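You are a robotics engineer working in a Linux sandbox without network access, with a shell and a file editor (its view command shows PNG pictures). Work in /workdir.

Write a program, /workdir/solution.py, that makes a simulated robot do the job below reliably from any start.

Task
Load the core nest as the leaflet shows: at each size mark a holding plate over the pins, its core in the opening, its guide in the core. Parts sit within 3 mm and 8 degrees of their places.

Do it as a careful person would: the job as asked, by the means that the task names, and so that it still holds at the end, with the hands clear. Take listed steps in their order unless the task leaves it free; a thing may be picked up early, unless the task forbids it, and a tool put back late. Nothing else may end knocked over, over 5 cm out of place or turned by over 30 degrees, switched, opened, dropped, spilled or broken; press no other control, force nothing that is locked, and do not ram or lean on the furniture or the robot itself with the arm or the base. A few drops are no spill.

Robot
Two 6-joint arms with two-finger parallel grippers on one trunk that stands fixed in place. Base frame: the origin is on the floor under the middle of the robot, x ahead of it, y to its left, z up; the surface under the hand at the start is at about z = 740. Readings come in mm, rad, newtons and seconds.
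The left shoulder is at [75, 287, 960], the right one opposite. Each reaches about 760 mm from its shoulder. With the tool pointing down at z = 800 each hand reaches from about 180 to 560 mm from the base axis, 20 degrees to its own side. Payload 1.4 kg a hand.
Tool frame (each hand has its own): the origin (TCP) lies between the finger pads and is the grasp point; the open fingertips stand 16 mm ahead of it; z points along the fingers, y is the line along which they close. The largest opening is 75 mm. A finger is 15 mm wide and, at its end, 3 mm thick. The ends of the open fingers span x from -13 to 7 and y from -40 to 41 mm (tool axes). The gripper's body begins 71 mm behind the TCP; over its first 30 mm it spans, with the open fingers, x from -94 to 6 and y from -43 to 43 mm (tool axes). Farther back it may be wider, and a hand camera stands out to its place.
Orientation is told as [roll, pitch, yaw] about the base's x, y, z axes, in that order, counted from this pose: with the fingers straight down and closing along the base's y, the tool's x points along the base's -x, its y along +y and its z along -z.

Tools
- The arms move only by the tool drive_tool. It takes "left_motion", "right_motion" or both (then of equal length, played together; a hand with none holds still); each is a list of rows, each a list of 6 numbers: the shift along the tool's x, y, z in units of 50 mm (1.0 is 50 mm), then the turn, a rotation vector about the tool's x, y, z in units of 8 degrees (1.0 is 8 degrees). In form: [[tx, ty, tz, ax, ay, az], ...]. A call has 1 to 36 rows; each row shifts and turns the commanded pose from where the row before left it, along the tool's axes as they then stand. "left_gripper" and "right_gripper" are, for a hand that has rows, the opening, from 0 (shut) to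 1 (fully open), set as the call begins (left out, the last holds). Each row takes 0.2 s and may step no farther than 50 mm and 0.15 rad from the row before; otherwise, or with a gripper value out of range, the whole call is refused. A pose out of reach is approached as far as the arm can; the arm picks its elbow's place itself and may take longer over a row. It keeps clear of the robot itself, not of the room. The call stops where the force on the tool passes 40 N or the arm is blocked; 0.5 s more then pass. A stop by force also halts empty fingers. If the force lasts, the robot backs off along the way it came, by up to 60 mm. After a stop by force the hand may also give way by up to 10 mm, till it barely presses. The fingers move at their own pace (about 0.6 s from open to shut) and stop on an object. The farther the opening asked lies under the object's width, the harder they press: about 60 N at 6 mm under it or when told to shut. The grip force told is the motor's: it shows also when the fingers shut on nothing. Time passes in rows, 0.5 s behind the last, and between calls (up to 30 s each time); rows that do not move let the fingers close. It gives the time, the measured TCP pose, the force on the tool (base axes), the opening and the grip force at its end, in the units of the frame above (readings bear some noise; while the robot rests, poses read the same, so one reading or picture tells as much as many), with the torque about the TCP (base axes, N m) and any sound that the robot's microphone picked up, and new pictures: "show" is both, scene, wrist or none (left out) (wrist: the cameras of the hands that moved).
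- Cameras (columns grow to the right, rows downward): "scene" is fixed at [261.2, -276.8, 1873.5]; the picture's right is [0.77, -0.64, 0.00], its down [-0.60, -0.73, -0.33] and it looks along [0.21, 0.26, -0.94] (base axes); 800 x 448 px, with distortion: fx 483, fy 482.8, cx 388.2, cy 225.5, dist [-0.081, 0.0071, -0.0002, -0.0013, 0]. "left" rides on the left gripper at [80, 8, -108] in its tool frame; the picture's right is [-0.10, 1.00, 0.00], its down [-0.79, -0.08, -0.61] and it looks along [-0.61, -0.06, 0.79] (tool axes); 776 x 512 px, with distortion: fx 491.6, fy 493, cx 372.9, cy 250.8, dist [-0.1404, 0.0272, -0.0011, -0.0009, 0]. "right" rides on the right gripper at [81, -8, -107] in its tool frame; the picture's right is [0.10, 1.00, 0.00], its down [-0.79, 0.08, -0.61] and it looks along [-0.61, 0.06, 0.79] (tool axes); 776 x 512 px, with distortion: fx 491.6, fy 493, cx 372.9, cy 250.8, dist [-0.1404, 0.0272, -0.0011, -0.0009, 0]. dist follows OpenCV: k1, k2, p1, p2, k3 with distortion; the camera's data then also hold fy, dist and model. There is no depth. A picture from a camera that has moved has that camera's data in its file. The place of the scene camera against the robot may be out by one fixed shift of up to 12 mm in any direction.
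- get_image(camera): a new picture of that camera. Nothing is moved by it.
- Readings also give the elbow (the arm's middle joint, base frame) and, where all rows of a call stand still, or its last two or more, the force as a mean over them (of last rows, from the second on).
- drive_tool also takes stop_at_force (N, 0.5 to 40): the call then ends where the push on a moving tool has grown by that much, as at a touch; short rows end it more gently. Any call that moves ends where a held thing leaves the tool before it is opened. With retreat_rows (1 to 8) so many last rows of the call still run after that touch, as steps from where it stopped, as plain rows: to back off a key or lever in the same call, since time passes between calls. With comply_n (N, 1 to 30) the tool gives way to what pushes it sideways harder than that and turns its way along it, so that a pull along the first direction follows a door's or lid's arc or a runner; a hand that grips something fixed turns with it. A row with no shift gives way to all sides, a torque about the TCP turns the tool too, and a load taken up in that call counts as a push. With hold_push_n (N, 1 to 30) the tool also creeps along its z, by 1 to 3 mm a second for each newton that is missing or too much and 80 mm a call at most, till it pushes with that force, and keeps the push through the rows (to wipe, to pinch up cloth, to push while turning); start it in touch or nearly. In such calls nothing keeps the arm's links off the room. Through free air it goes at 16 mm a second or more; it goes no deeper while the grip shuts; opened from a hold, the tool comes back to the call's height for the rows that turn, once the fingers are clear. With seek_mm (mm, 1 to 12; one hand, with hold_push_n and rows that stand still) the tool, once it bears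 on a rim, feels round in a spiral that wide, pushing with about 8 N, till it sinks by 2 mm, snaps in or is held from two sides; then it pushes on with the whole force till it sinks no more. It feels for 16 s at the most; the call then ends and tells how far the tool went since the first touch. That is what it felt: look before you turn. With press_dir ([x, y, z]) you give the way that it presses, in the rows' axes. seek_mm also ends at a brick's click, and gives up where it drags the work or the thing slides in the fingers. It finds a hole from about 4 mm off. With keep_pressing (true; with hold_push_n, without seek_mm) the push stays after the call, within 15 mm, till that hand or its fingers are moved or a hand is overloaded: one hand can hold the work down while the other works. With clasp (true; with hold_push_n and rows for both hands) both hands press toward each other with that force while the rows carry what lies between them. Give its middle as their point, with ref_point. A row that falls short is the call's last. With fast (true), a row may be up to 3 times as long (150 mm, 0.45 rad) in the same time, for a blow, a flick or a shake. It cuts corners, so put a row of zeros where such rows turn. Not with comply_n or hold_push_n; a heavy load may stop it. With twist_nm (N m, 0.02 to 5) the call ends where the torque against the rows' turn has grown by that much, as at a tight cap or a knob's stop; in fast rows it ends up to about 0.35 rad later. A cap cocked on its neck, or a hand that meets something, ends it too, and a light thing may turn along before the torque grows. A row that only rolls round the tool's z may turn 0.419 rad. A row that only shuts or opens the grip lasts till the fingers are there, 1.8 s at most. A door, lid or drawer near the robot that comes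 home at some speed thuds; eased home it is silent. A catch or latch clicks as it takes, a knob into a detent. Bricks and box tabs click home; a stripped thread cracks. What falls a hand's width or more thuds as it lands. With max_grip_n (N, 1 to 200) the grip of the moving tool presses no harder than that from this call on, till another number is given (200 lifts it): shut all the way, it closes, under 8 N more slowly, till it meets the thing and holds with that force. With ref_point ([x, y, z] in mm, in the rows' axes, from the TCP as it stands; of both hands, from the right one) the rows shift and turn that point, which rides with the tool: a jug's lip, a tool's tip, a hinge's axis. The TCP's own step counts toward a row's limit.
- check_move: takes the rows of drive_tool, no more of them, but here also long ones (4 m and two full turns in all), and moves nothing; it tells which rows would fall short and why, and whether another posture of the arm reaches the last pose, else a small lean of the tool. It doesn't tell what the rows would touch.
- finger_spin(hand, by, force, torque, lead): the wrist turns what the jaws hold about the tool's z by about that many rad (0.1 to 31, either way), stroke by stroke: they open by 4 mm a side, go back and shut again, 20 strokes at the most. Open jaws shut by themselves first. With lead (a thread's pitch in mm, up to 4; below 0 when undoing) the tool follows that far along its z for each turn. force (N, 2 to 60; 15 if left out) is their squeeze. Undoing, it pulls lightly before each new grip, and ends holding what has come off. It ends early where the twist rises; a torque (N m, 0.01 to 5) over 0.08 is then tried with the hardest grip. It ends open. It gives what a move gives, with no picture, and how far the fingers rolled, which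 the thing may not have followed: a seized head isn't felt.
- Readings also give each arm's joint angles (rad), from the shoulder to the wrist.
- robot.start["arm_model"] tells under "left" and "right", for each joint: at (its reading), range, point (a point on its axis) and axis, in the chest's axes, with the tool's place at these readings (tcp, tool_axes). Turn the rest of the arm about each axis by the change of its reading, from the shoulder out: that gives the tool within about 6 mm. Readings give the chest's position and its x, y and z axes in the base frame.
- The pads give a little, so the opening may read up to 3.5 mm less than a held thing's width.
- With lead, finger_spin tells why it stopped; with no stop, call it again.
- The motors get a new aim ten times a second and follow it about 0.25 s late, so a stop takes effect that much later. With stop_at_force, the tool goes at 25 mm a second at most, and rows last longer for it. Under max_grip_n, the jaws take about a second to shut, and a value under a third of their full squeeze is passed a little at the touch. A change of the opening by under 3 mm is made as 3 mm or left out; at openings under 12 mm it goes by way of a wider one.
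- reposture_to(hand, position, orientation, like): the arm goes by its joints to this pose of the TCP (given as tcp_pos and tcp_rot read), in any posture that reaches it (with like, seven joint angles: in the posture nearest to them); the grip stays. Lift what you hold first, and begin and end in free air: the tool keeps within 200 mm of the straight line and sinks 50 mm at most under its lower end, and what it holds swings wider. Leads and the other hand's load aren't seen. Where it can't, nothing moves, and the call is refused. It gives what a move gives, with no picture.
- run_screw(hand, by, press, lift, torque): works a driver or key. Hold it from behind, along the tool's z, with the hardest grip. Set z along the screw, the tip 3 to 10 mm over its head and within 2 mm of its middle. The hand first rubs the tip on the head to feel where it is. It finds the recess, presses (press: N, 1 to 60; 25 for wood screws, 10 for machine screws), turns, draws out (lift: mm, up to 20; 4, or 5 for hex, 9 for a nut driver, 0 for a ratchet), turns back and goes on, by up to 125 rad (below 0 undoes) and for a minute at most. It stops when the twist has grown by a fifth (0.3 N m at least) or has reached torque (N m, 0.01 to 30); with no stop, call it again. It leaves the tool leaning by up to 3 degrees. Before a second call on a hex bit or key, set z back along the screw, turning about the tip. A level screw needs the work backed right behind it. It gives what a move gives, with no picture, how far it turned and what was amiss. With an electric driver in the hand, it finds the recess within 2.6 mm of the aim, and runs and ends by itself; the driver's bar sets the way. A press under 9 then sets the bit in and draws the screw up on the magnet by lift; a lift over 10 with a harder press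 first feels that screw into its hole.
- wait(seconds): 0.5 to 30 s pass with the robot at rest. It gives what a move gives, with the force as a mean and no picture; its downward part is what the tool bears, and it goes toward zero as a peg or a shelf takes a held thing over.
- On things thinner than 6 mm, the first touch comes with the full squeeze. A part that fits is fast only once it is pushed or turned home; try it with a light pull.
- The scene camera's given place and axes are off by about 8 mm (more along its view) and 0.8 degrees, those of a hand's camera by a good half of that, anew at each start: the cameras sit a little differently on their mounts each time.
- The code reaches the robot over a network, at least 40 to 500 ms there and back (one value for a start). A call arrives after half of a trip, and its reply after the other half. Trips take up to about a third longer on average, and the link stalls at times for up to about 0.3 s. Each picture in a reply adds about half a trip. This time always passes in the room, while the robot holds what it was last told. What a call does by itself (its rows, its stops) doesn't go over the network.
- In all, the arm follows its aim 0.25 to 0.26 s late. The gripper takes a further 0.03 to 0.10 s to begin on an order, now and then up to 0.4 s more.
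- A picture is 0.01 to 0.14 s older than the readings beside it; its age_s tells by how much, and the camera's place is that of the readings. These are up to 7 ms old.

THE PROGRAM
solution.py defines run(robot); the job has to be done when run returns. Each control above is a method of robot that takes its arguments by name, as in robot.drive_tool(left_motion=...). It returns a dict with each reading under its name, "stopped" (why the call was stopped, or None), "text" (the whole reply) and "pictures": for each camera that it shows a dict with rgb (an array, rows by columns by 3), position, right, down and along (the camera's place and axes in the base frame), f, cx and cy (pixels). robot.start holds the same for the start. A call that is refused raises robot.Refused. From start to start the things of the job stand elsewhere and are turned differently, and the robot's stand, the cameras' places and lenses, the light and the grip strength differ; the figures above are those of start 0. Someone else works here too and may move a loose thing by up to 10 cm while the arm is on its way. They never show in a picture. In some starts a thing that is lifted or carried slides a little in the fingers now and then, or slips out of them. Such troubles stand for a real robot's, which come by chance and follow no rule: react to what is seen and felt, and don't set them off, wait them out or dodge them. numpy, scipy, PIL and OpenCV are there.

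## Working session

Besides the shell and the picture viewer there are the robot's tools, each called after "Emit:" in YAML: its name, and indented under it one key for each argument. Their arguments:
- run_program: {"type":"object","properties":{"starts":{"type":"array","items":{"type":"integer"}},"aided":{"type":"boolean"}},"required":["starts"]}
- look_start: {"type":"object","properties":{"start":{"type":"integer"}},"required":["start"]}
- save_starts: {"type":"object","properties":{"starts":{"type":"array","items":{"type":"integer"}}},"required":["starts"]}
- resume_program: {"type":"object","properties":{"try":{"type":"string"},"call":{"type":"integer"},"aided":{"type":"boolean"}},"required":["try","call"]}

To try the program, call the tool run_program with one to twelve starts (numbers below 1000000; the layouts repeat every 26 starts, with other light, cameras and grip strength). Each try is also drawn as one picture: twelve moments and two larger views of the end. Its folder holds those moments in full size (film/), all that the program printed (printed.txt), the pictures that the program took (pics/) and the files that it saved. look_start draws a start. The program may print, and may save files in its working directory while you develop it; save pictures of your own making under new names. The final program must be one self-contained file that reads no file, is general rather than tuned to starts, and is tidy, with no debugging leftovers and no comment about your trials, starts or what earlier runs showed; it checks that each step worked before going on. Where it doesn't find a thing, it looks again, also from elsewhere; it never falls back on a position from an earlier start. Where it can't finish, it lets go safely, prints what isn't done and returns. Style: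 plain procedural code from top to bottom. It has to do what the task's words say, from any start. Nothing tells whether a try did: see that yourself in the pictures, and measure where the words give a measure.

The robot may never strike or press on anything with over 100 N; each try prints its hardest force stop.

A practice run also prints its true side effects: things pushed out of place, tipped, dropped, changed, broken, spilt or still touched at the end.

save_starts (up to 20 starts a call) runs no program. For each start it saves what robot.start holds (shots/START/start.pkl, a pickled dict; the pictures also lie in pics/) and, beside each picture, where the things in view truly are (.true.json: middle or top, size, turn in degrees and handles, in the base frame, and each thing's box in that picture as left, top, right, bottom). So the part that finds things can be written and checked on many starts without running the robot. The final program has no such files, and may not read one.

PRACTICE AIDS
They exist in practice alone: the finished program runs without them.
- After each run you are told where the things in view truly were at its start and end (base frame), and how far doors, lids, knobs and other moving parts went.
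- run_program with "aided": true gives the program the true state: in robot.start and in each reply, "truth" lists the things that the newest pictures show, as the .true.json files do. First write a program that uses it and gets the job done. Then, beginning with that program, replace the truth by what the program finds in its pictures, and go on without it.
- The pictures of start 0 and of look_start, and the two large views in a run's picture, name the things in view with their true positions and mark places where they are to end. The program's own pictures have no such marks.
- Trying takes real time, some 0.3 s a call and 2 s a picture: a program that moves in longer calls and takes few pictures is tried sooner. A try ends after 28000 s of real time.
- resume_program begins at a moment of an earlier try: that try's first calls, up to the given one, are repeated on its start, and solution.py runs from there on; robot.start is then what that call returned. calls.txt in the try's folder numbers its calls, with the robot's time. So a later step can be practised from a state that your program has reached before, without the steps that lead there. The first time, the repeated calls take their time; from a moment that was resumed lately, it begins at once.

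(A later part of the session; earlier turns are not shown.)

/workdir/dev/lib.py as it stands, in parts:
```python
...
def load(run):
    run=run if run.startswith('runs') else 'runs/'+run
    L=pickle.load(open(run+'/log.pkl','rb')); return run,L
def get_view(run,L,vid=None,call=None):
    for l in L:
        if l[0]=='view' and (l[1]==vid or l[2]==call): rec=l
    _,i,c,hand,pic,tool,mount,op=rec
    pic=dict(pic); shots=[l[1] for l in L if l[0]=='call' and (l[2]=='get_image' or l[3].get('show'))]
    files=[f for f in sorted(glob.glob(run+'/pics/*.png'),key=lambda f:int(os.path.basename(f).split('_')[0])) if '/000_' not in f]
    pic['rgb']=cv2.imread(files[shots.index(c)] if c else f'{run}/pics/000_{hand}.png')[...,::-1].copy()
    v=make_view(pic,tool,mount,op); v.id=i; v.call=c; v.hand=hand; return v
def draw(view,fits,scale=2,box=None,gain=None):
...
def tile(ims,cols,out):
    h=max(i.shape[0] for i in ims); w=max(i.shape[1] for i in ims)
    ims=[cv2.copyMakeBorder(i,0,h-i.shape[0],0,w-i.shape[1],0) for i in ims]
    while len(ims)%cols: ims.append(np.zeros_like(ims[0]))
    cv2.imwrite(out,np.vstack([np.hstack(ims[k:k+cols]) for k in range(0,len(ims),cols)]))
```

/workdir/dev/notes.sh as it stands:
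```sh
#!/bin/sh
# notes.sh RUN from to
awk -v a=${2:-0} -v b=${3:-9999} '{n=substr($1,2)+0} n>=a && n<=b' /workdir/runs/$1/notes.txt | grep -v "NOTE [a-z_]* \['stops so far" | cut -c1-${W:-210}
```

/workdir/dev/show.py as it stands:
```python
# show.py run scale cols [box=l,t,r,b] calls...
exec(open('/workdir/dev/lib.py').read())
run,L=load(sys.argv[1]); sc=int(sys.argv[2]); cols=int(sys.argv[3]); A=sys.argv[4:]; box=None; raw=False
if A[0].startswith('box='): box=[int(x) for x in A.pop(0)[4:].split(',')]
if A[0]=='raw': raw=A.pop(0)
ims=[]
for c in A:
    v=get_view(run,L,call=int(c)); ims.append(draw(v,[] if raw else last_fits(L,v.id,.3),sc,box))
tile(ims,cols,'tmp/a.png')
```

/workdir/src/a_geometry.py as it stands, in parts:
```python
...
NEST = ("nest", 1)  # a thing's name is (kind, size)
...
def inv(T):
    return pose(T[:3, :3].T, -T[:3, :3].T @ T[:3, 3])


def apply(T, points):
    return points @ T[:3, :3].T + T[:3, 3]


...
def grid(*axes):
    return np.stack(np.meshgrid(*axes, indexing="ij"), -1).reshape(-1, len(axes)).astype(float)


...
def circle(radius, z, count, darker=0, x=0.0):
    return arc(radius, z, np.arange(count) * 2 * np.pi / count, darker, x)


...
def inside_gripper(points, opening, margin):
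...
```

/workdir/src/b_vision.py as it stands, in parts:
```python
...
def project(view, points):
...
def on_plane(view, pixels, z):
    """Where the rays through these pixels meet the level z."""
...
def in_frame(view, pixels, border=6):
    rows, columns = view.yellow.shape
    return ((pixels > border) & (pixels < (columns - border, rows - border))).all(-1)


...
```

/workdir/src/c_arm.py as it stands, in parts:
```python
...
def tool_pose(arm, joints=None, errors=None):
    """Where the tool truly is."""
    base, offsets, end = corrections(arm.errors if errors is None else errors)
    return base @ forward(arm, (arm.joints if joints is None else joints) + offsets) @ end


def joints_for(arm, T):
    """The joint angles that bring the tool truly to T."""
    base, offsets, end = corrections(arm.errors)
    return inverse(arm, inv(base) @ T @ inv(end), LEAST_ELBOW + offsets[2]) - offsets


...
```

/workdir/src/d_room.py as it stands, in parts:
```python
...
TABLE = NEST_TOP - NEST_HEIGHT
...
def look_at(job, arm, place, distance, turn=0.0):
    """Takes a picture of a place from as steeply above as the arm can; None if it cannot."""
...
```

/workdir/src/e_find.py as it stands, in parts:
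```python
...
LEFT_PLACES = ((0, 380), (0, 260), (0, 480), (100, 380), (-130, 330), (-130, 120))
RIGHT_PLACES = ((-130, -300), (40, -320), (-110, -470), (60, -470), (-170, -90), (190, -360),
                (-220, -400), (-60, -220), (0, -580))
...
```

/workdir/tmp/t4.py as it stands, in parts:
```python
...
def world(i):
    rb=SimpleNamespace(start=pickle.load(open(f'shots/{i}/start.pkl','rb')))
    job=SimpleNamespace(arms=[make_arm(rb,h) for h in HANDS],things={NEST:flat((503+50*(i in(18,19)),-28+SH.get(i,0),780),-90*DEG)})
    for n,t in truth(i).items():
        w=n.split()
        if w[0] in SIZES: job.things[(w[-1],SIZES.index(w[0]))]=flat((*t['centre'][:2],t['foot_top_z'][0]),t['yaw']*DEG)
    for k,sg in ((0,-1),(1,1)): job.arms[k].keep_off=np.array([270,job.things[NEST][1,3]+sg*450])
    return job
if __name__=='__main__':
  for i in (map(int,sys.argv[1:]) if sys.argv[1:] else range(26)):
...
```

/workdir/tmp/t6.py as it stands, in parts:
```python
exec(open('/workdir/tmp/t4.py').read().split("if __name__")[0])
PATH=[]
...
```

```bash
cd /workdir; W=170 dev/notes.sh 021_start32 0 70; echo; W=170 dev/notes.sh 021_start30 365 450; echo;  W=250 dev/notes.sh 021_start39 110 212; echo; W=250 dev/notes.sh 021_start41 155 290
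```

```text
[3 3s] fingers left [  77.2   10.8 -112.9] 0.70
[3 3s] fingers left [  77.2   10.8 -112.9] 0.73
[6 8s] fingers right [  86.7    1.6 -121.7] 0.49
[6 8s] fingers right [  80.    -1.6 -109.9] 0.75
[22 53s] calibrated left 6 rms [0.4 0.5 0.8] errors [ 5.5 -5.3  4. ] [ 0.2  0.3  0.7  0.3 -0.3 -0.  -0.6  0.4] [-0.6 -0.4 -0.8] nest [503.7 -83.6]
[35 90s] calibrated right 6 rms [0.4 0.2 0.5] errors [16.5 -3.7  1.5] [-0.5  0.   0.7  3.1  0.1 -0.1 -0.3 -2.1] [ 0.1 -2.  -0.7] nest [503.7 -83.6]
[37 95s] spotted ('core', 0) [ 518.2 -522.3  740.4] yaw 64.2 tilt 0.2 q 1.00/47
[37 95s] spotted ('guide', 0) [ 320.5 -401.8  742.4] yaw -0.0 tilt 0.5 q 0.82/78
[39 100s] spotted ('core', 1) [ 547.5 -430.2  741.3] yaw 78.1 tilt 0.2 q 0.93/129
[39 100s] spotted ('guide', 2) [ 473.2 -438.5  741.1] yaw 0.0 tilt 0.5 q 0.89/80
[41 104s] spotted ('core', 2) [ 649.6 -430.3  739.5] yaw 44.6 tilt 0.6 q 1.00/145
[66 159s] SURVEY MISSED [('guide', 1)]
[68 164s] spotted ('plate', 0) [461.8 228.1 766.5] yaw 101.5 tilt 0.5 q 0.94/167
[68 164s] spotted ('plate', 1) [479.8 368.4 767.1] yaw 54.6 tilt 0.5 q 0.95/168
[68 164s] spotted ('plate', 2) [551.1 287.9 766.2] yaw 145.1 tilt 0.3 q 0.89/81

[369 807s] SEATED ('guide', 0) [ 0.2  0.1 -0.7] tilt 0.2 q 0.85/74 q 1.00/78
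[372 820s] lost ('guide', 1) [ 411.9 -263.   739.4] yaw -0.0 tilt 0.0
[372 820s] NOT SEEN ('guide', 1) 14 q 0.00/92
[372 820s] PICK FAILED 29.5
[374 823s] not at seat ('guide', 1) [ 2.1  1.3 -1.5] tilt 0.2 q 0.46/52 q 0.93/91
[374 823s]   not in view 374 [ 411.9 -263.   740. ]
[376 836s] not at seat ('guide', 1) [0. 0. 0.] tilt 0.0 q 0.00/0 q 0.00/0
[376 836s]   not in view 376 [ 411.9 -263.   740. ]
[378 854s] not at seat ('guide', 1) [0. 0. 0.] tilt 0.0 q 0.00/0 q 0.00/0
[378 854s]   not in view 378 [ 411.9 -263.   740. ]
[380 868s] not at seat ('guide', 1) [0. 0. 0.] tilt 0.0 q 0.00/0 q 0.00/0
[380 868s]   not in view 380 [ 251.9 -263.   740. ]
[382 880s] not at seat ('guide', 1) [-2.7 -2.3 -0. ] tilt 0.3 q 0.00/22 q 0.98/46
[382 880s]   candidate ('guide', 1) [415.  -91.4 753.6] yaw 45.8 tilt 80.6 q 1.00/98
[384 892s] spotted ('guide', 1) [416.2 -94.5 753.2] yaw 45.4 tilt 80.6 q 0.99/102
[384 892s] PLAN ('guide', 1) None 3.0s
[384 892s] PLAN ('guide', 1) None 3.2s
[384 892s] LAY ('guide', 1) None
[384 892s] lost ('guide', 1) [416.2 -94.5 753.2] yaw 45.4 tilt 80.6
[386 906s] not at seat ('guide', 1) [0. 0. 0.] tilt 0.0 q 0.00/0 q 0.00/0
[386 906s]   candidate ('guide', 1) [416.  -95.2 754. ] yaw 45.5 tilt 80.4 q 1.00/65
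[388 918s] spotted ('guide', 1) [416.  -93.3 753.4] yaw 46.0 tilt 80.8 q 1.00/93
[388 918s] PLAN ('guide', 1) None 2.9s
[388 918s] PLAN ('guide', 1) None 2.9s
[388 918s] LAY ('guide', 1) None
[388 918s] lost ('guide', 1) [416.  -93.3 753.4] yaw 46.0 tilt 80.8
[390 932s] not at seat ('guide', 1) [0. 0. 0.] tilt 0.0 q 0.00/0 q 0.00/0
[390 932s]   candidate ('guide', 1) [415.5 -94.2 754.6] yaw 45.9 tilt 80.2 q 1.00/65
[392 944s] spotted ('guide', 1) [415.6 -92.6 753.3] yaw 46.2 tilt 80.8 q 1.00/91
[392 944s] PLAN ('guide', 1) None 2.9s
[392 944s] PLAN ('guide', 1) None 2.9s
[392 944s] LAY ('guide', 1) None
[392 944s] lost ('guide', 1) [415.6 -92.6 753.3] yaw 46.2 tilt 80.8
[394 958s] not at seat ('guide', 1) [0. 0. 0.] tilt 0.0 q 0.00/0 q 0.00/0
[394 958s]   candidate ('guide', 1) [415.3 -94.6 754.4] yaw 43.1 tilt 80.3 q 1.00/65
[396 970s] spotted ('guide', 1) [415.9 -93.9 753.4] yaw 43.2 tilt 80.9 q 0.99/92
[396 970s] PLAN ('guide', 1) None 3.3s
[396 970s] PLAN ('guide', 1) None 3.0s
[396 970s] LAY ('guide', 1) None
[396 970s] lost ('guide', 1) [415.9 -93.9 753.4] yaw 43.2 tilt 80.9
[398 984s] not at seat ('guide', 1) [0. 0. 0.] tilt 0.0 q 0.00/0 q 0.00/0
[398 984s]   candidate ('guide', 1) [415.8 -95.  755. ] yaw 45.7 tilt 80.3 q 1.00/65
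[400 996s] spotted ('guide', 1) [416.1 -93.2 753.1] yaw 46.2 tilt 81.0 q 1.00/86
[400 996s] PLAN ('guide', 1) None 2.8s
[400 996s] PLAN ('guide', 1) None 2.9s
[400 996s] LAY ('guide', 1) None
[400 996s] lost ('guide', 1) [416.1 -93.2 753.1] yaw 46.2 tilt 81.0
[402 1010s] not at seat ('guide', 1) [0. 0. 0.] tilt 0.0 q 0.00/0 q 0.00/0
[402 1010s]   candidate ('guide', 1) [415.6 -94.3 754.5] yaw 42.9 tilt 80.4 q 1.00/66
[404 1021s] spotted ('guide', 1) [415.4 -92.8 753.6] yaw 43.4 tilt 80.9 q 0.97/92
[404 1021s] PLAN ('guide', 1) None 3.0s
[404 1021s] PLAN ('guide', 1) None 3.0s
[404 1021s] LAY ('guide', 1) None
[404 1021s] lost ('guide', 1) [415.4 -92.8 753.6] yaw 43.4 tilt 80.9
[406 1035s] not at seat ('guide', 1) [0. 0. 0.] tilt 0.0 q 0.00/0 q 0.00/0
[406 1035s]   candidate ('guide', 1) [415.9 -94.5 754.6] yaw 45.8 tilt 80.3 q 1.00/66
[408 1047s] spotted ('guide', 1) [415.7 -93.2 753.4] yaw 46.0 tilt 80.7 q 0.99/90
[408 1047s] PLAN ('guide', 2) ('right', 0, True, array([ 519.6, -127.2])) 0.0s
[410 1053s] lost ('guide', 2) [ 501.5 -325.8  739.5] yaw -15.0 tilt 0.0
[410 1053s] NOT SEEN ('guide', 2) 14 q 0.00/94
[410 1053s] PICK FAILED 30.0
[412 1056s] not at seat ('guide', 2) [ 6.  -0.   0.9] tilt 0.3 q 0.31/59 q 1.00/72
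[412 1056s]   candidate ('guide', 2) [ 561.3 -379.9  741.2] yaw -0.0 tilt 0.5 q 0.95/85
[414 1060s] spotted ('guide', 2) [ 560.6 -384.   740.6] yaw -0.0 tilt 0.9 q 0.91/95
[414 1060s] PLAN ('guide', 2) ('right', 0, True, array([ 519.6, -127.2])) 0.0s
[427 1086s]   picked 14.5 [-1.7 -0.1  1.7] [-0.2 -0.5  0.1] q 0.70/67
[436 1102s]   lowered 4 q 0.72/68 q 0.99/75 base [-4.2 -0.4  0.6] end [ 0.   0.1 -2.2] F [0.3, -0.8, 5.2]
[436 1102s]      path 0.4,0.9,-1 1.1,0.7,-2 -0.7,0.1,-6 0.0,0.1,-22
[441 1109s] SEATED ('guide', 2) [ 0.2  0.4 -0.7] tilt 0.3 q 0.85/84 q 0.93/81
[444 1121s] SEATED ('guide', 0) [-0.1  0.1  0.5] tilt 0.1 q 0.90/67 q 1.00/57
[447 1132s] SEATED ('guide', 2) [-0.   0.3 -0.2] tilt 0.5 q 0.90/70 q 0.88/78
[448 1137s] END cpu 220

[115 220s] PLAN ('plate', 2) ('right', 0, True, array([ 497.8, -108.7])) 0.0s
[118 232s] lost ('plate', 2) [322.2 -76.5 742.5] yaw 28.7 tilt 0.0
[118 232s] NOT SEEN ('plate', 2) 14 q 0.08/117
[118 232s] PICK FAILED 37.0
[120 234s] not at seat ('plate', 2) [-0.9 -8.4  0.2] tilt 0.4 q 0.14/161 q 1.00/51
[120 234s]   candidate ('plate', 2) [271.  -95.9 742.3] yaw 29.4 tilt 0.1 q 0.99/112
[122 239s] spotted ('plate', 2) [271.6 -94.8 742.5] yaw 29.7 tilt 0.2 q 0.97/148
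[122 239s] PLAN ('plate', 2) ('right', 0, True, array([ 497.8, -108.7])) 0.0s
[131 252s]   picked 22.0 [ 0.3 -0.2  0.5] [-0.1 -0.   0.3] q 0.84/118
[157 281s] NOT LOWERED 20 q 0.72/118 q 0.89/36 base [-2.9  3.9 -1.1] end [ 2.   1.  17.6] F [6.1, 2.3, -1.6]
[157 281s]      path 1.1,-1.7,3 1.0,-1.7,3 1.0,-1.4,2 1.1,-1.1,2 1.0,-1.0,2 0.8,-0.9,2 0.9,-0.8,2 0.9,-0.7,2 0.9,-0.6,2 4.9,4.8,2 4.9,4.7,2 4.9,4.4,2 4.9,4.4,2 4.7,4.4,2 4.5,4.5,3 4.8,2.8,3 4.4,2.5,3 3.9,1.7,3 2.6,1.4,2 2.0,1.0,3
[182 303s] NOT LOWERED 20 q 0.73/118 q 0.86/36 base [-2.1  2.5 -1. ] end [ 1.2 -0.1 17.2] F [0.7, -0.1, 5.9]
[182 303s]      path 1.8,-0.4,3 1.7,0.0,3 1.8,-0.0,3 1.8,0.1,3 1.2,1.3,3 1.7,0.4,3 1.5,0.6,3 1.5,0.4,3 0.8,1.5,3 1.4,0.5,3 1.5,0.4,3 1.3,0.7,3 1.4,0.5,3 1.2,0.7,2 1.2,0.5,2 1.3,0.2,2 1.1,0.8,2 1.2,0.6,2 1.1,0.5,2 1.2,-0.1,2
[193 317s]   lowered 6 q 0.73/117 q 0.86/37 base [-2.3  2.6 -1.1] end [-0.9  1.6  2.9] F [-3.0, -2.0, 7.7]
[193 317s]      path 0.6,-0.0,2 -0.2,0.7,1 -1.1,0.9,-2 -0.8,0.8,-5 -0.8,1.2,-12 -0.9,1.6,-12
[198 323s] SEATED ('plate', 2) [-1.7 -0.8  3.9] tilt 1.2 q 0.83/138 q 0.68/59
[212 349s]   picked 41.8 [ 0.3  0.  -0.2] [0.5 0.2 0.1] q 0.85/116

[158 311s]   picked 22.0 [0.2 0.1 0.6] [-0.1  0.4  0.3] q 0.97/131
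[159 316s] ! DROP ('plate', 2) high [506.9 167.5 815.8] yaw -14.7 tilt 0.4
[160 318s] lost ('plate', 2) [506.9 167.5 815.8] yaw -14.7 tilt 0.4
[164 328s] not at seat ('plate', 2) [0. 0. 0.] tilt 0.9 q 0.00/0 q 0.75/64
[164 328s]   candidate ('plate', 2) [507.5 166.2 766. ] yaw 165.2 tilt 0.5 q 0.95/130
[166 332s] spotted ('plate', 2) [508.5 169.2 765.7] yaw 165.6 tilt 0.6 q 0.96/134
[166 332s] PLAN ('plate', 2) ('left', 0, False, array([337.7,  33.1])) 1.9s
[175 351s]   picked 22.0 [ 0.2 -0.   0.9] [ 0.4 -0.4  0.3] q 0.91/129
[183 364s] PLAN ('plate', 2) ('right', 0, True, array([ 511.8, -243.5])) 0.1s
[193 386s]   picked 22.0 [ 0.2 -0.1  0.9] [ 0.4  0.1 -0.1] q 0.90/118
[195 393s] HELD SHIFTED [ 1.3 -0.7 10.3] [ 4.5  0.  -0.1] q 0.68/121
[218 413s] NOT LOWERED 20 q 0.68/121 q 0.81/43 base [ 1.2 -0.7 -2.3] end [ 1.5  0.1 19.3] F [2.9, 0.3, 1.7]
[218 413s]      path 1.5,-0.2,4 3.7,0.0,4 3.9,0.1,4 3.9,0.3,4 3.9,0.1,4 3.6,0.3,4 3.5,0.7,4 3.5,0.1,4 3.5,0.1,4 3.5,-0.2,4 3.5,-0.1,4 3.4,0.2,4 3.3,0.3,4 3.3,0.1,4 3.2,0.4,4 3.2,0.0,4 3.1,-0.1,4 3.3,-0.6,4 2.9,-0.1,4 1.5,0.1,4
[243 435s] NOT LOWERED 20 q 0.68/121 q 0.80/45 base [ 0.9  1.4 -2.9] end [ 4.5 -0.1 19.7] F [4.0, 0.8, 0.3]
[243 435s]      path 6.4,-0.5,6 6.7,-0.8,5 6.8,-0.5,4 6.8,-0.1,5 6.8,0.4,5 6.5,0.5,4 6.5,0.7,4 6.4,0.4,4 6.5,0.4,4 6.3,0.3,5 6.3,0.1,5 6.3,0.2,5 6.3,-0.2,5 6.1,0.3,5 5.8,0.8,5 5.9,1.1,5 5.8,0.2,5 5.7,0.0,5 5.2,-0.1,5 4.5,-0.1,5
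[268 457s] NOT LOWERED 20 q 0.67/121 q 0.81/42 base [ 0.4  0.9 -3. ] end [ 0.3  0.5 13.2] F [-1.7, 0.2, 9.3]
[268 457s]      path 1.4,0.5,4 1.3,0.8,4 0.9,0.9,3 0.8,1.1,3 0.9,1.2,3 1.2,0.9,2 0.8,1.7,1 1.0,0.5,1 0.9,0.7,0 0.8,0.5,-0 0.6,0.7,-1 0.5,0.7,-1 0.5,0.7,-1 0.5,0.5,-2 0.4,0.2,-2 0.4,0.3,-2 0.4,0.4,-2 0.4,0.6,-2 0.3,0.5,-2 0.3,0.5,-2
[270 460s] HELD SHIFTED [ 0.   0.8 -4.6] [-5.1 -4.3 -0.7] q 0.64/119
[279 471s]   lowered 6 q 0.68/119 q 0.92/39 base [-0.4  0.9 -1.3] end [-0.7  1.8  1.5] F [-5.1, 0.8, 7.7]
[279 471s]      path 0.3,0.5,1 -0.7,0.9,-1 -0.7,0.7,-5 -0.8,0.7,-7 -0.5,1.1,-13 -0.7,1.8,-13
[284 478s] SEATED ('plate', 2) [-2.5 -0.6  3.8] tilt 0.9 q 0.83/140 q 0.74/66
```

```bash
cd /workdir && cat tmp/n1.py; python3 tmp/n1.py 019; python3 tmp/n1.py 021; diff <(sed -n '/^def lower_onto/,/^def insert/p' old/sol_019.py) <(sed -n '/^def lower_onto/,/^def insert/p' src/g_skills.py)
```

```text
exec(open('/workdir/dev/lib.py').read())
rb=SimpleNamespace(start=pickle.load(open('shots/0/start.pkl','rb')))
arms={h:make_arm(rb,h) for h in HANDS}
for r in sorted(glob.glob('runs/%s_*'%sys.argv[1])):
    run,L=load(r); out=[]; last=None; seq=[]
    for l in L+[('drive',)]:
        if l[0]=='nudge': seq.append(l)
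        if l[0]=='drive':
            if seq:
                _,c,hand,q0,path,q,cmd,sg,held,err=last; a=arms[hand]
                lag=(forward(a,cmd-sg)-forward(a,q))[:3,3]
                out.append('%s%d:%d/%.0f'%(held[0][0],held[1],len(seq),-lag[2]))
            seq=[]; last=l
    print(r[5:],' '.join(out))
019_start1 p0:4/6 p1:6/9 p2:5/7 c0:9/-10 c1:3/9 c2:5/8 g0:11/-6 g1:8/-10 g2:4/8
019_start10 p0:20/-8 p0:20/2 p0:5/6 p1:4/8 p2:7/8 c0:6/8 c1:6/8 c2:10/-6 g0:7/8 g1:8/-10 g2:5/8
019_start12 p0:6/7 p1:20/-9 p1:5/8 p2:13/-8 c0:5/8 c1:5/8 c2:6/8 g0:5/6 g1:5/7 g2:8/-9
019_start16 p0:5/8 p1:8/9 p2:5/8 c1:5/9 c2:8/1 g1:5/-7 g2:6/9
019_start18 p0:11/-7 p1:19/10 p2:6/-7 c0:6/5 c1:6/11 c2:5/-6 g0:7/-3 g1:6/6 g2:20/-3 g2:4/7
019_start19 p0:7/10 p1:20/-6 p1:6/11 p2:4/6 c0:9/10 c1:10/5 c2:3/-1 g0:12/-12 g1:10/-6 g2:6/-5
019_start2 p0:10/-7 p1:6/7 p2:6/6 c0:7/9 c1:5/3 c2:6/8 g0:6/4 g1:6/6 g2:9/-7
019_start24 p0:5/8 p1:7/-8 p2:5/7 c0:10/-7 c1:6/-4 c2:6/8 g0:5/7 g1:5/8 g2:10/-7
019_start25 p0:8/7 p1:20/3 p1:6/5 p2:7/7 c0:10/-8 c1:8/-8 c2:6/8 g0:8/-9 g1:9/-8 g2:5/4
019_start3 p0:8/2 p1:9/-7 p2:4/7 c0:6/5 c1:7/8 c2:6/9 g0:7/-7 g1:8/-8 g2:4/8
019_start8 p0:10/-5 p1:17/-8 p2:20/-11 p2:6/6 c0:6/7 c1:7/9 c2:5/9 g0:12/-9 g1:8/-3 g2:5/6
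019_start9 p0:16/-6 p1:20/-6 p1:9/7 p2:6/6 c0:4/6 c1:8/9 c2:6/8 g0:4/7 g1:5/9 g2:10/-8
021_start30 p0:9/-5 p1:13/10 p2:5/7 c0:3/7 c1:7/-6 c2:6/10 g0:5/5 g2:4/4
021_start31 p0:5/7 p1:5/4 p2:5/6 c0:7/9 c1:6/7 c2:5/6 g0:4/7 g1:7/4 g2:5/7
021_start32 p0:5/5 p1:7/7 p2:5/5 c1:7/8 c2:6/9 g2:7/-5
021_start33 p0:6/4 p1:4/5 p2:5/7 c0:6/9 c1:5/8 c2:6/5 g0:6/4 g1:5/7 g2:5/4
021_start37 p0:5/10 p1:5/6 p2:4/7 c0:19/-6 c1:5/7 c2:20/6 c2:6/8 g0:8/-5 g1:5/-6 g2:4/5
021_start39 p0:6/7 p1:6/7 p2:20/6 p2:20/5 p2:6/6 c0:5/7 c1:10/-1 c2:5/8 g0:5/7 g1:6/0 g2:5/7
021_start40 p0:8/5 p1:4/11 p2:6/9 c0:6/10 c1:6/9 c2:7/5 g0:7/7 g1:5/8 g2:8/-6
021_start41 p0:9/6 p1:5/5 p2:20/4 p2:20/2 p2:20/6 p2:6/4 c0:20/14 c0:4/9 c1:16/6 g0:7/-6 g1:5/7
021_start43 p0:5/5 p1:7/-6 p2:5/5 c0:10/-1 c1:8/-5 c2:6/-4 g0:8/-5 g1:10/-6 g2:4/7
021_start46 p0:6/5 p1:5/10 p2:6/7 c0:5/10 c1:9/-6 g0:6/-4 g1:7/-6
021_start47 p0:20/3 p1:18/-8 p2:7/4 c1:6/8 c2:10/6 g1:5/7 g2:5/8
021_start48 p0:6/5 p1:5/9 p2:6/6 c1:6/7 g1:5/5
3,4c3
<     move_to(arm, lifted(seat @ inv(arm.in_hand), rim + 4), 3)
<     aim = (tool_pose(arm) @ arm.in_hand - seat)[2, 3]
---
>     move_to(arm, lifted(seat @ inv(arm.in_hand), rim + 5))
7,8c6,8
<         x, y, height = (part - seat)[:3, 3]
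<         if np.hypot(x, y) > 7 or height < rim - 4:
---
>         offset, height = (part - seat)[:2, 3], (part - seat)[2, 3]
>         aside = np.linalg.norm(offset)
>         if aside > 7 or height < rim - 5:
10,11c10
<         down = np.clip(aim - height + MOST_PUSH, 0, 2)
<         across = np.clip(-0.6 * np.array([x, y]), -1.5, 1.5)
---
>         down = np.clip((FIRM_PUSH if aside < 1.5 else LIGHT_PUSH) - push_of(arm), -2, 2.5)
13,15c12,13
<         nudge(arm, shift(*across, -down) @ turn)
<         aim -= down
<     if height >= rim - 4 or np.hypot(x, y) > 4:
---
>         nudge(arm, shift(*np.clip(-0.6 * offset, -1.5, 1.5), -down) @ turn)
>     if height >= rim - 5 or aside > 4:
17,19c15,19
<     nudge(arm, shift(z=-2), max(1, int(aim / 2) + 4))
<     if (tool_pose(arm) @ arm.in_hand - seat)[2, 3] > 2.5:
<         nudge(arm, shift(z=-2), 4)
---
>     for push in (LIGHT_PUSH, FIRM_PUSH):
>         height = (tool_pose(arm) @ arm.in_hand - seat)[2, 3]
>         steps = int((height + push - push_of(arm)) / 2)
>         if height > 2 and steps > 0:
>             nudge(arm, shift(z=-2), steps)
```

```bash
cd /workdir && export OMP_NUM_THREADS=1; python3 dev/show.py 021_start32 0.66 3 raw 37 39 41 43 45 47 49 51 53
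```

```text
Traceback (most recent call last):
  File "/workdir/dev/show.py", line 3, in <module>
    run,L=load(sys.argv[1]); sc=int(sys.argv[2]); cols=int(sys.argv[3]); A=sys.argv[4:]; box=None; raw=False
                                ~~~^^^^^^^^^^^^^
ValueError: invalid literal for int() with base 10: '0.66'
```

View /workdir/tmp/a.png

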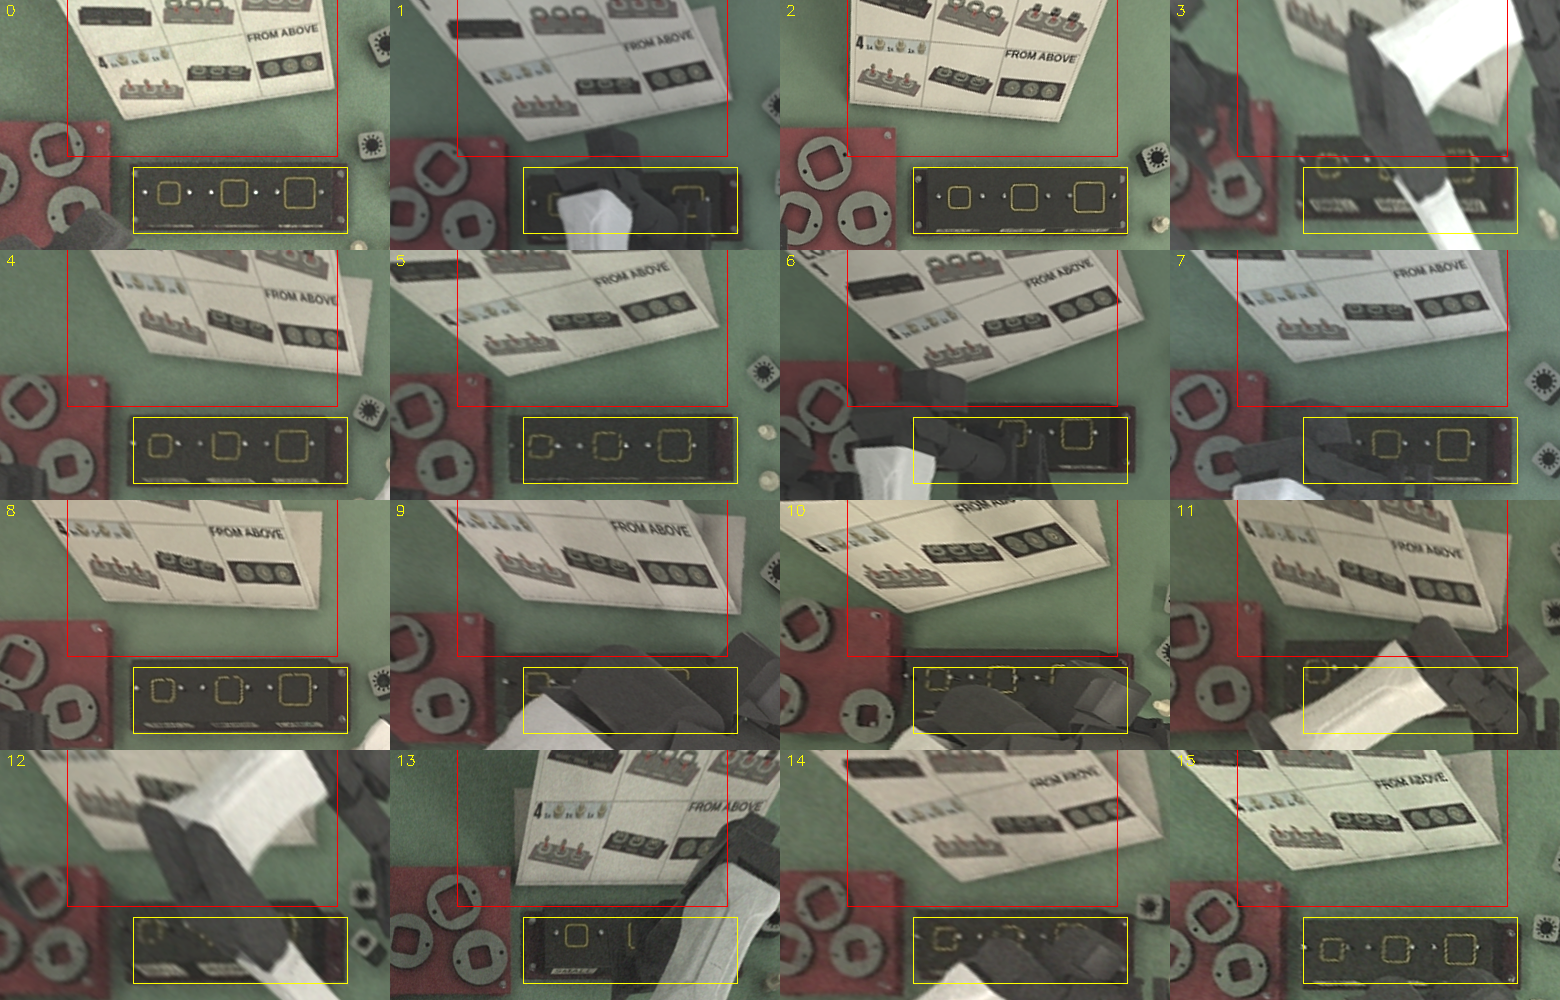

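```bash
cd /workdir && export OMP_NUM_THREADS=1; cat > tmp/s3.py <<'EOF'
exec(open('/workdir/dev/lib.py').read())
run,L=load(sys.argv[1]); P=np.array(eval(sys.argv[2]),float); a,b=map(int,sys.argv[3:5]); ims=[]
for l in L:
    if l[0]=='view' and a<=l[2]<=b:
        v=get_view(run,L,vid=l[1]); px=project(v,P)
        c=on_plane(v,np.array([[388.,200]]),740)[0]
        print(l[2],v.hand,px.round(),'aim',c.round(),'tool',v.tool[:3,3].round(),in_frame(v,px))
        if in_frame(v,px,-20):
            im=draw(v,[],1); cv2.circle(im,tuple(px.astype(int)),40,(255,0,255),1); ims.append(im)
tile(ims[:6],2,'tmp/a.png')
EOF
python3 tmp/s3.py 021_start32 "(258,-281,762)" 36 66
```

```text
37 right [509. -58.] aim [ 410. -363.  740.] tool [ 309. -364.  925.] False
39 right [ 616. -358.] aim [ 582. -383.  740.] tool [ 478. -389.  925.] False
41 right [ 787. -367.] aim [ 438. -554.  740.] tool [ 341. -515.  927.] False
43 right [1049. -432.] aim [ 613. -544.  740.] tool [ 483. -510.  916.] False
45 right [239. -46.] aim [ 358. -133.  740.] tool [ 275. -200.  928.] False
47 right [1049. -432.] aim [ 751. -428.  740.] tool [ 561. -414.  883.] False
49 right [648. -60.] aim [ 332. -485.  740.] tool [ 233. -441.  929.] False
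51 right [ 429. -188.] aim [ 477. -277.  740.] tool [ 377. -302.  926.] False
53 right [1049. -432.] aim [ 557. -666.  740.] tool [ 416. -589.  900.] False
56 left [-244. -159.] aim [538. 288. 740.] tool [432. 286. 922.] False
58 left [-235.   99.] aim [534. 162. 740.] tool [432. 186. 923.] False
60 left [-311. -436.] aim [545. 398. 740.] tool [439. 372. 925.] False
62 left [-311. -436.] aim [642. 288. 740.] tool [509. 285. 910.] False
64 left [-236.  204.] aim [413. 233. 740.] tool [305. 248. 925.] False
66 left [ 36. 327.] aim [395.   9. 740.] tool [312.  74. 922.] True
```

View /workdir/tmp/a.png

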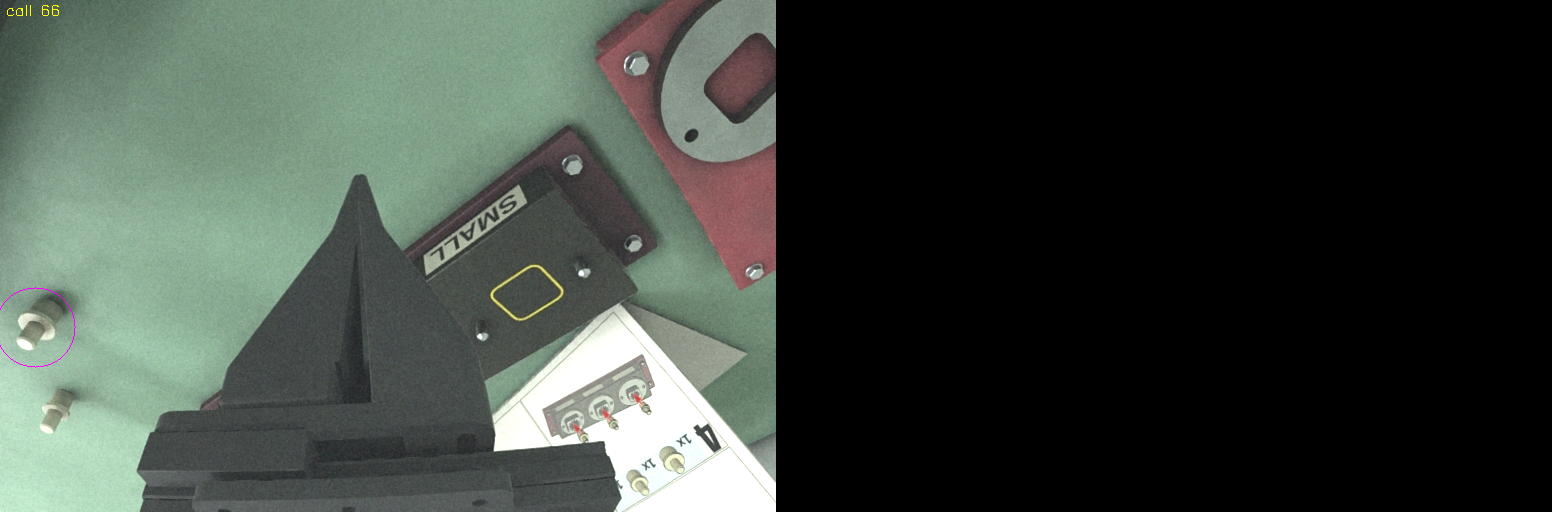

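```bash
cd /workdir && export OMP_NUM_THREADS=1; cat > tmp/cov.py <<'EOF'
exec(open('/workdir/tmp/t4.py').read().split("if __name__")[0])
def travel(job,arm,T,opening=None): arm.joints=joints_for(arm,T)
def take_turn(job,arm): pass
def look(arm):
    p=dict(arm.robot.start['pictures'][arm.hand]); T=tool_pose(arm)
    return SimpleNamespace(picture=p,tool=T,camera=T@arm.mount,opening=0,yellow=np.zeros((512,776)))
def sees(v,P):
    eye=v.camera[:3,3]; r=P-eye; d=np.linalg.norm(r,axis=1,keepdims=True)
    near=eye+(r/d)[:,None]*np.arange(60,220,3.)[:,None]
    return in_frame(v,project(v,P),45)&~inside_gripper(apply(inv(v.tool),near),0,7).any(1)&(d[:,0]<470)&(apply(inv(v.camera),P)[:,2]>0)
if len(sys.argv)>1: exec(sys.argv[1])
ims=[]; W=[world(i) for i in range(26)]
for rep in (11,6,0,13,18,19,10,12):
    job=W[rep]; N=job.things[NEST][:3,3].copy(); same=[w for w in W if np.abs(w.things[NEST][:3,3]-N).max()<5]
    j2=SimpleNamespace(arms=job.arms,things={NEST:job.things[NEST]},working=None)
    G=grid(np.arange(900,150,-5.),np.arange(600,-700,-5.)+N[1],[762]); C=np.zeros(len(G)); V=[]
    for x,y in N[:2]+np.array(RIGHT_PLACES+LEFT_PLACES):
        v=look_at(j2,job.arms[int(y<0)],np.array([x,y,TABLE]),330,0); V.append(v)
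        if v: C+=sees(v,G)
    im=np.array([(0,0,160),(0,140,200),(0,150,0),(90,220,90)],np.uint8)[np.minimum(C,3).astype(int)].reshape(150,260,3); im=cv2.resize(im,None,fx=2,fy=2,interpolation=0)
    P=lambda p:(int((600+N[1]-p[1])/2.5),int((900-p[0])/2.5)); worst=[]
    for w in same:
        for n,T in w.things.items():
            if n!=NEST:
                cv2.circle(im,P(T[:3,3]),3,(255,255,255),-1); s=[k for k,v in enumerate(V) if v and sees(v,T[None,:3,3]+(0,0,20))[0]]
                if len(s)<2: worst.append((W.index(w) if 0 else [k for k,u in enumerate(W) if u is w][0],n,s))
    cv2.rectangle(im,P(N+(-66,214,0)),P(N+(66,-214,0)),(0,0,0),1); cv2.putText(im,str(rep),(5,15),0,0.5,(255,255,255),1); ims.append(im)
    print(rep,'no view',[k for k,v in enumerate(V) if not v],worst)
tile(ims,3,'tmp/a.png')
EOF
python3 tmp/cov.py
```

```text
11 no view [] [(11, ('guide', 0), [6]), (11, ('core', 2), [3]), (15, ('guide', 1), [4])]
6 no view [] [(6, ('guide', 1), []), (7, ('guide', 2), [6])]
0 no view [] [(0, ('core', 2), [5]), (1, ('guide', 0), [0]), (4, ('core', 0), [0]), (8, ('guide', 0), [0]), (9, ('core', 2), [3]), (14, ('guide', 2), [6]), (16, ('core', 2), [3]), (17, ('guide', 0), [6]), (21, ('core', 0), [0]), (22, ('guide', 0), [6]), (24, ('guide', 2), [6]), (25, ('guide', 0), [0]), (25, ('guide', 2), [6])]
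13 no view [] []
18 no view [] [(18, ('guide', 1), [6])]
19 no view [] []
10 no view [] [(23, ('guide', 0), [0])]
12 no view [] [(12, ('plate', 2), [11])]
```

View /workdir/tmp/a.png

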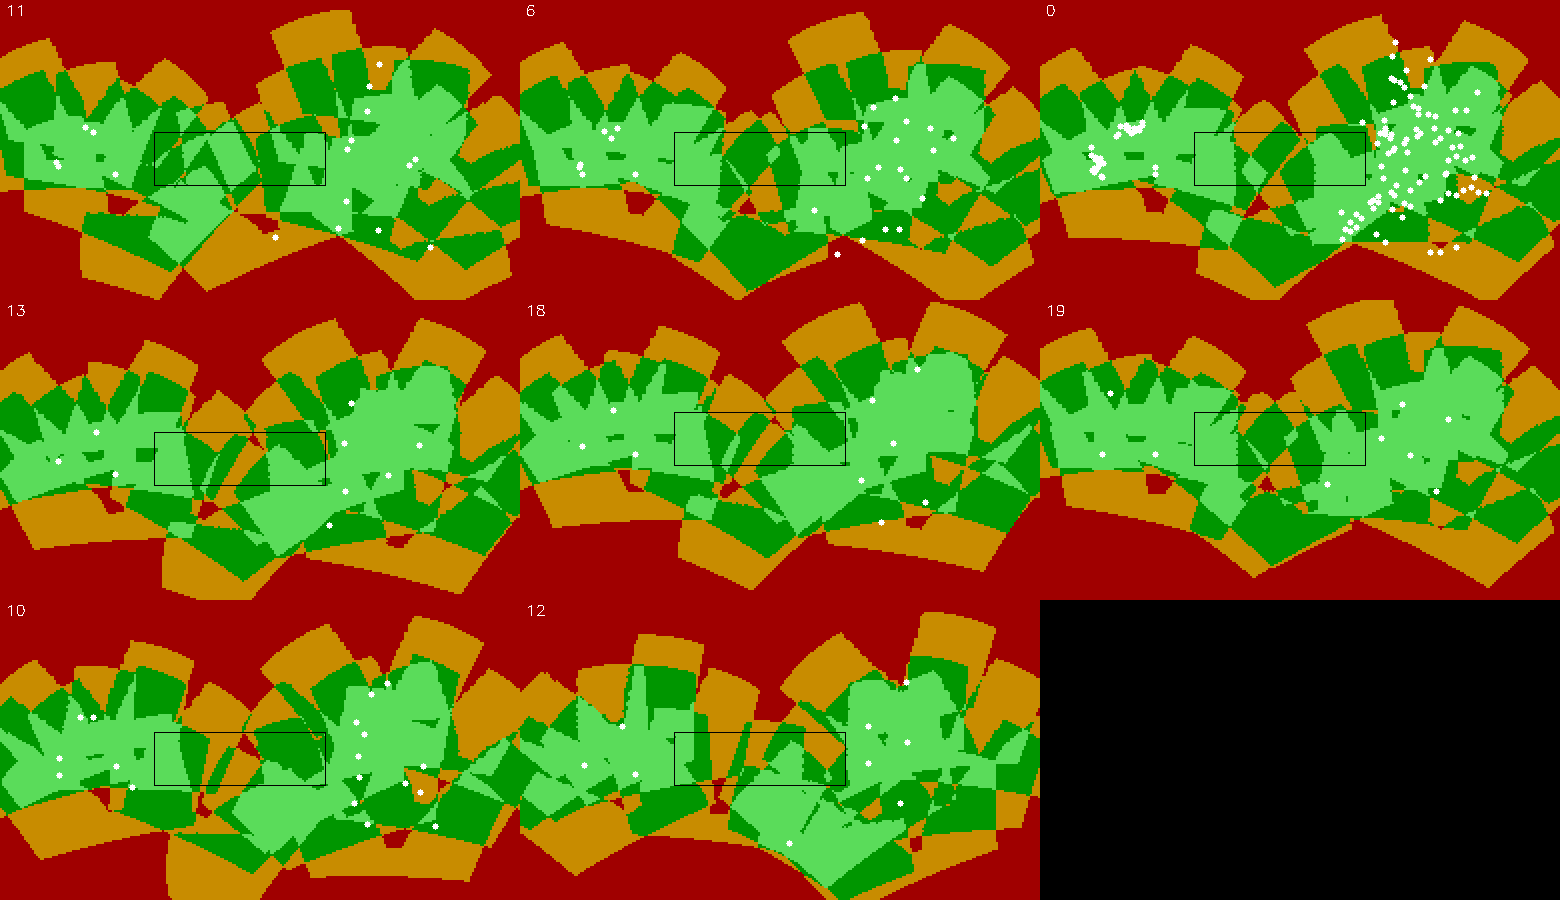

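```bash
cd /workdir && export OMP_NUM_THREADS=1; python3 - <<'EOF'
s=open('tmp/cov.py').read()
s=s.replace('''    for x,y in N[:2]+np.array(RIGHT_PLACES+LEFT_PLACES):
        v=look_at(j2,job.arms[int(y<0)],np.array([x,y,TABLE]),330,0); V.append(v)''','''    PL=grid(range(-240,201,110),range(-600,501,120)); PL=PL[np.argsort(np.linalg.norm(PL-(-50,-340),axis=1))]
    for k,(x,y) in enumerate(N[:2]+PL):
        v=look_at(j2,job.arms[int(y<0)],np.array([x,y,TABLE]),330,0); V.append(v)''')
s=s.replace("if len(s)<2: worst","first.setdefault(id(w),[]).append(s[0] if s and n[0]!='plate' else 0)\n                if len(s)<3: worst").replace("worst=[]","worst=[]; first={}").replace("if not v],worst)","if not v],worst,'needed',[max(f)+1 for f in first.values()])")
open('tmp/cov.py','w').write(s)
EOF
python3 tmp/cov.py
```

```text
11 no view [] [(11, ('plate', 1), [40, 41]), (15, ('plate', 1), [40, 41])] needed [10, 11]
6 no view [] [(6, ('plate', 1), [40, 41]), (6, ('guide', 1), [10, 20]), (7, ('plate', 1), [40, 41])] needed [3, 11, 9]
0 no view [] [(1, ('plate', 1), [40, 45]), (3, ('plate', 1), [40, 47]), (5, ('plate', 1), [40, 47]), (14, ('plate', 1), [40]), (16, ('plate', 1), [40, 41]), (17, ('guide', 0), [8, 13]), (17, ('plate', 1), [40, 41]), (20, ('plate', 1), [40, 47]), (22, ('plate', 1), [40, 41]), (25, ('plate', 1), [40, 41])] needed [15, 6, 3, 3, 5, 5, 8, 9, 8, 9, 3, 10, 9, 9, 6]
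13 no view [] [] needed [5]
18 no view [] [] needed [9]
19 no view [] [] needed [5]
10 no view [] [] needed [3, 3]
12 no view [] [] needed [4]
```

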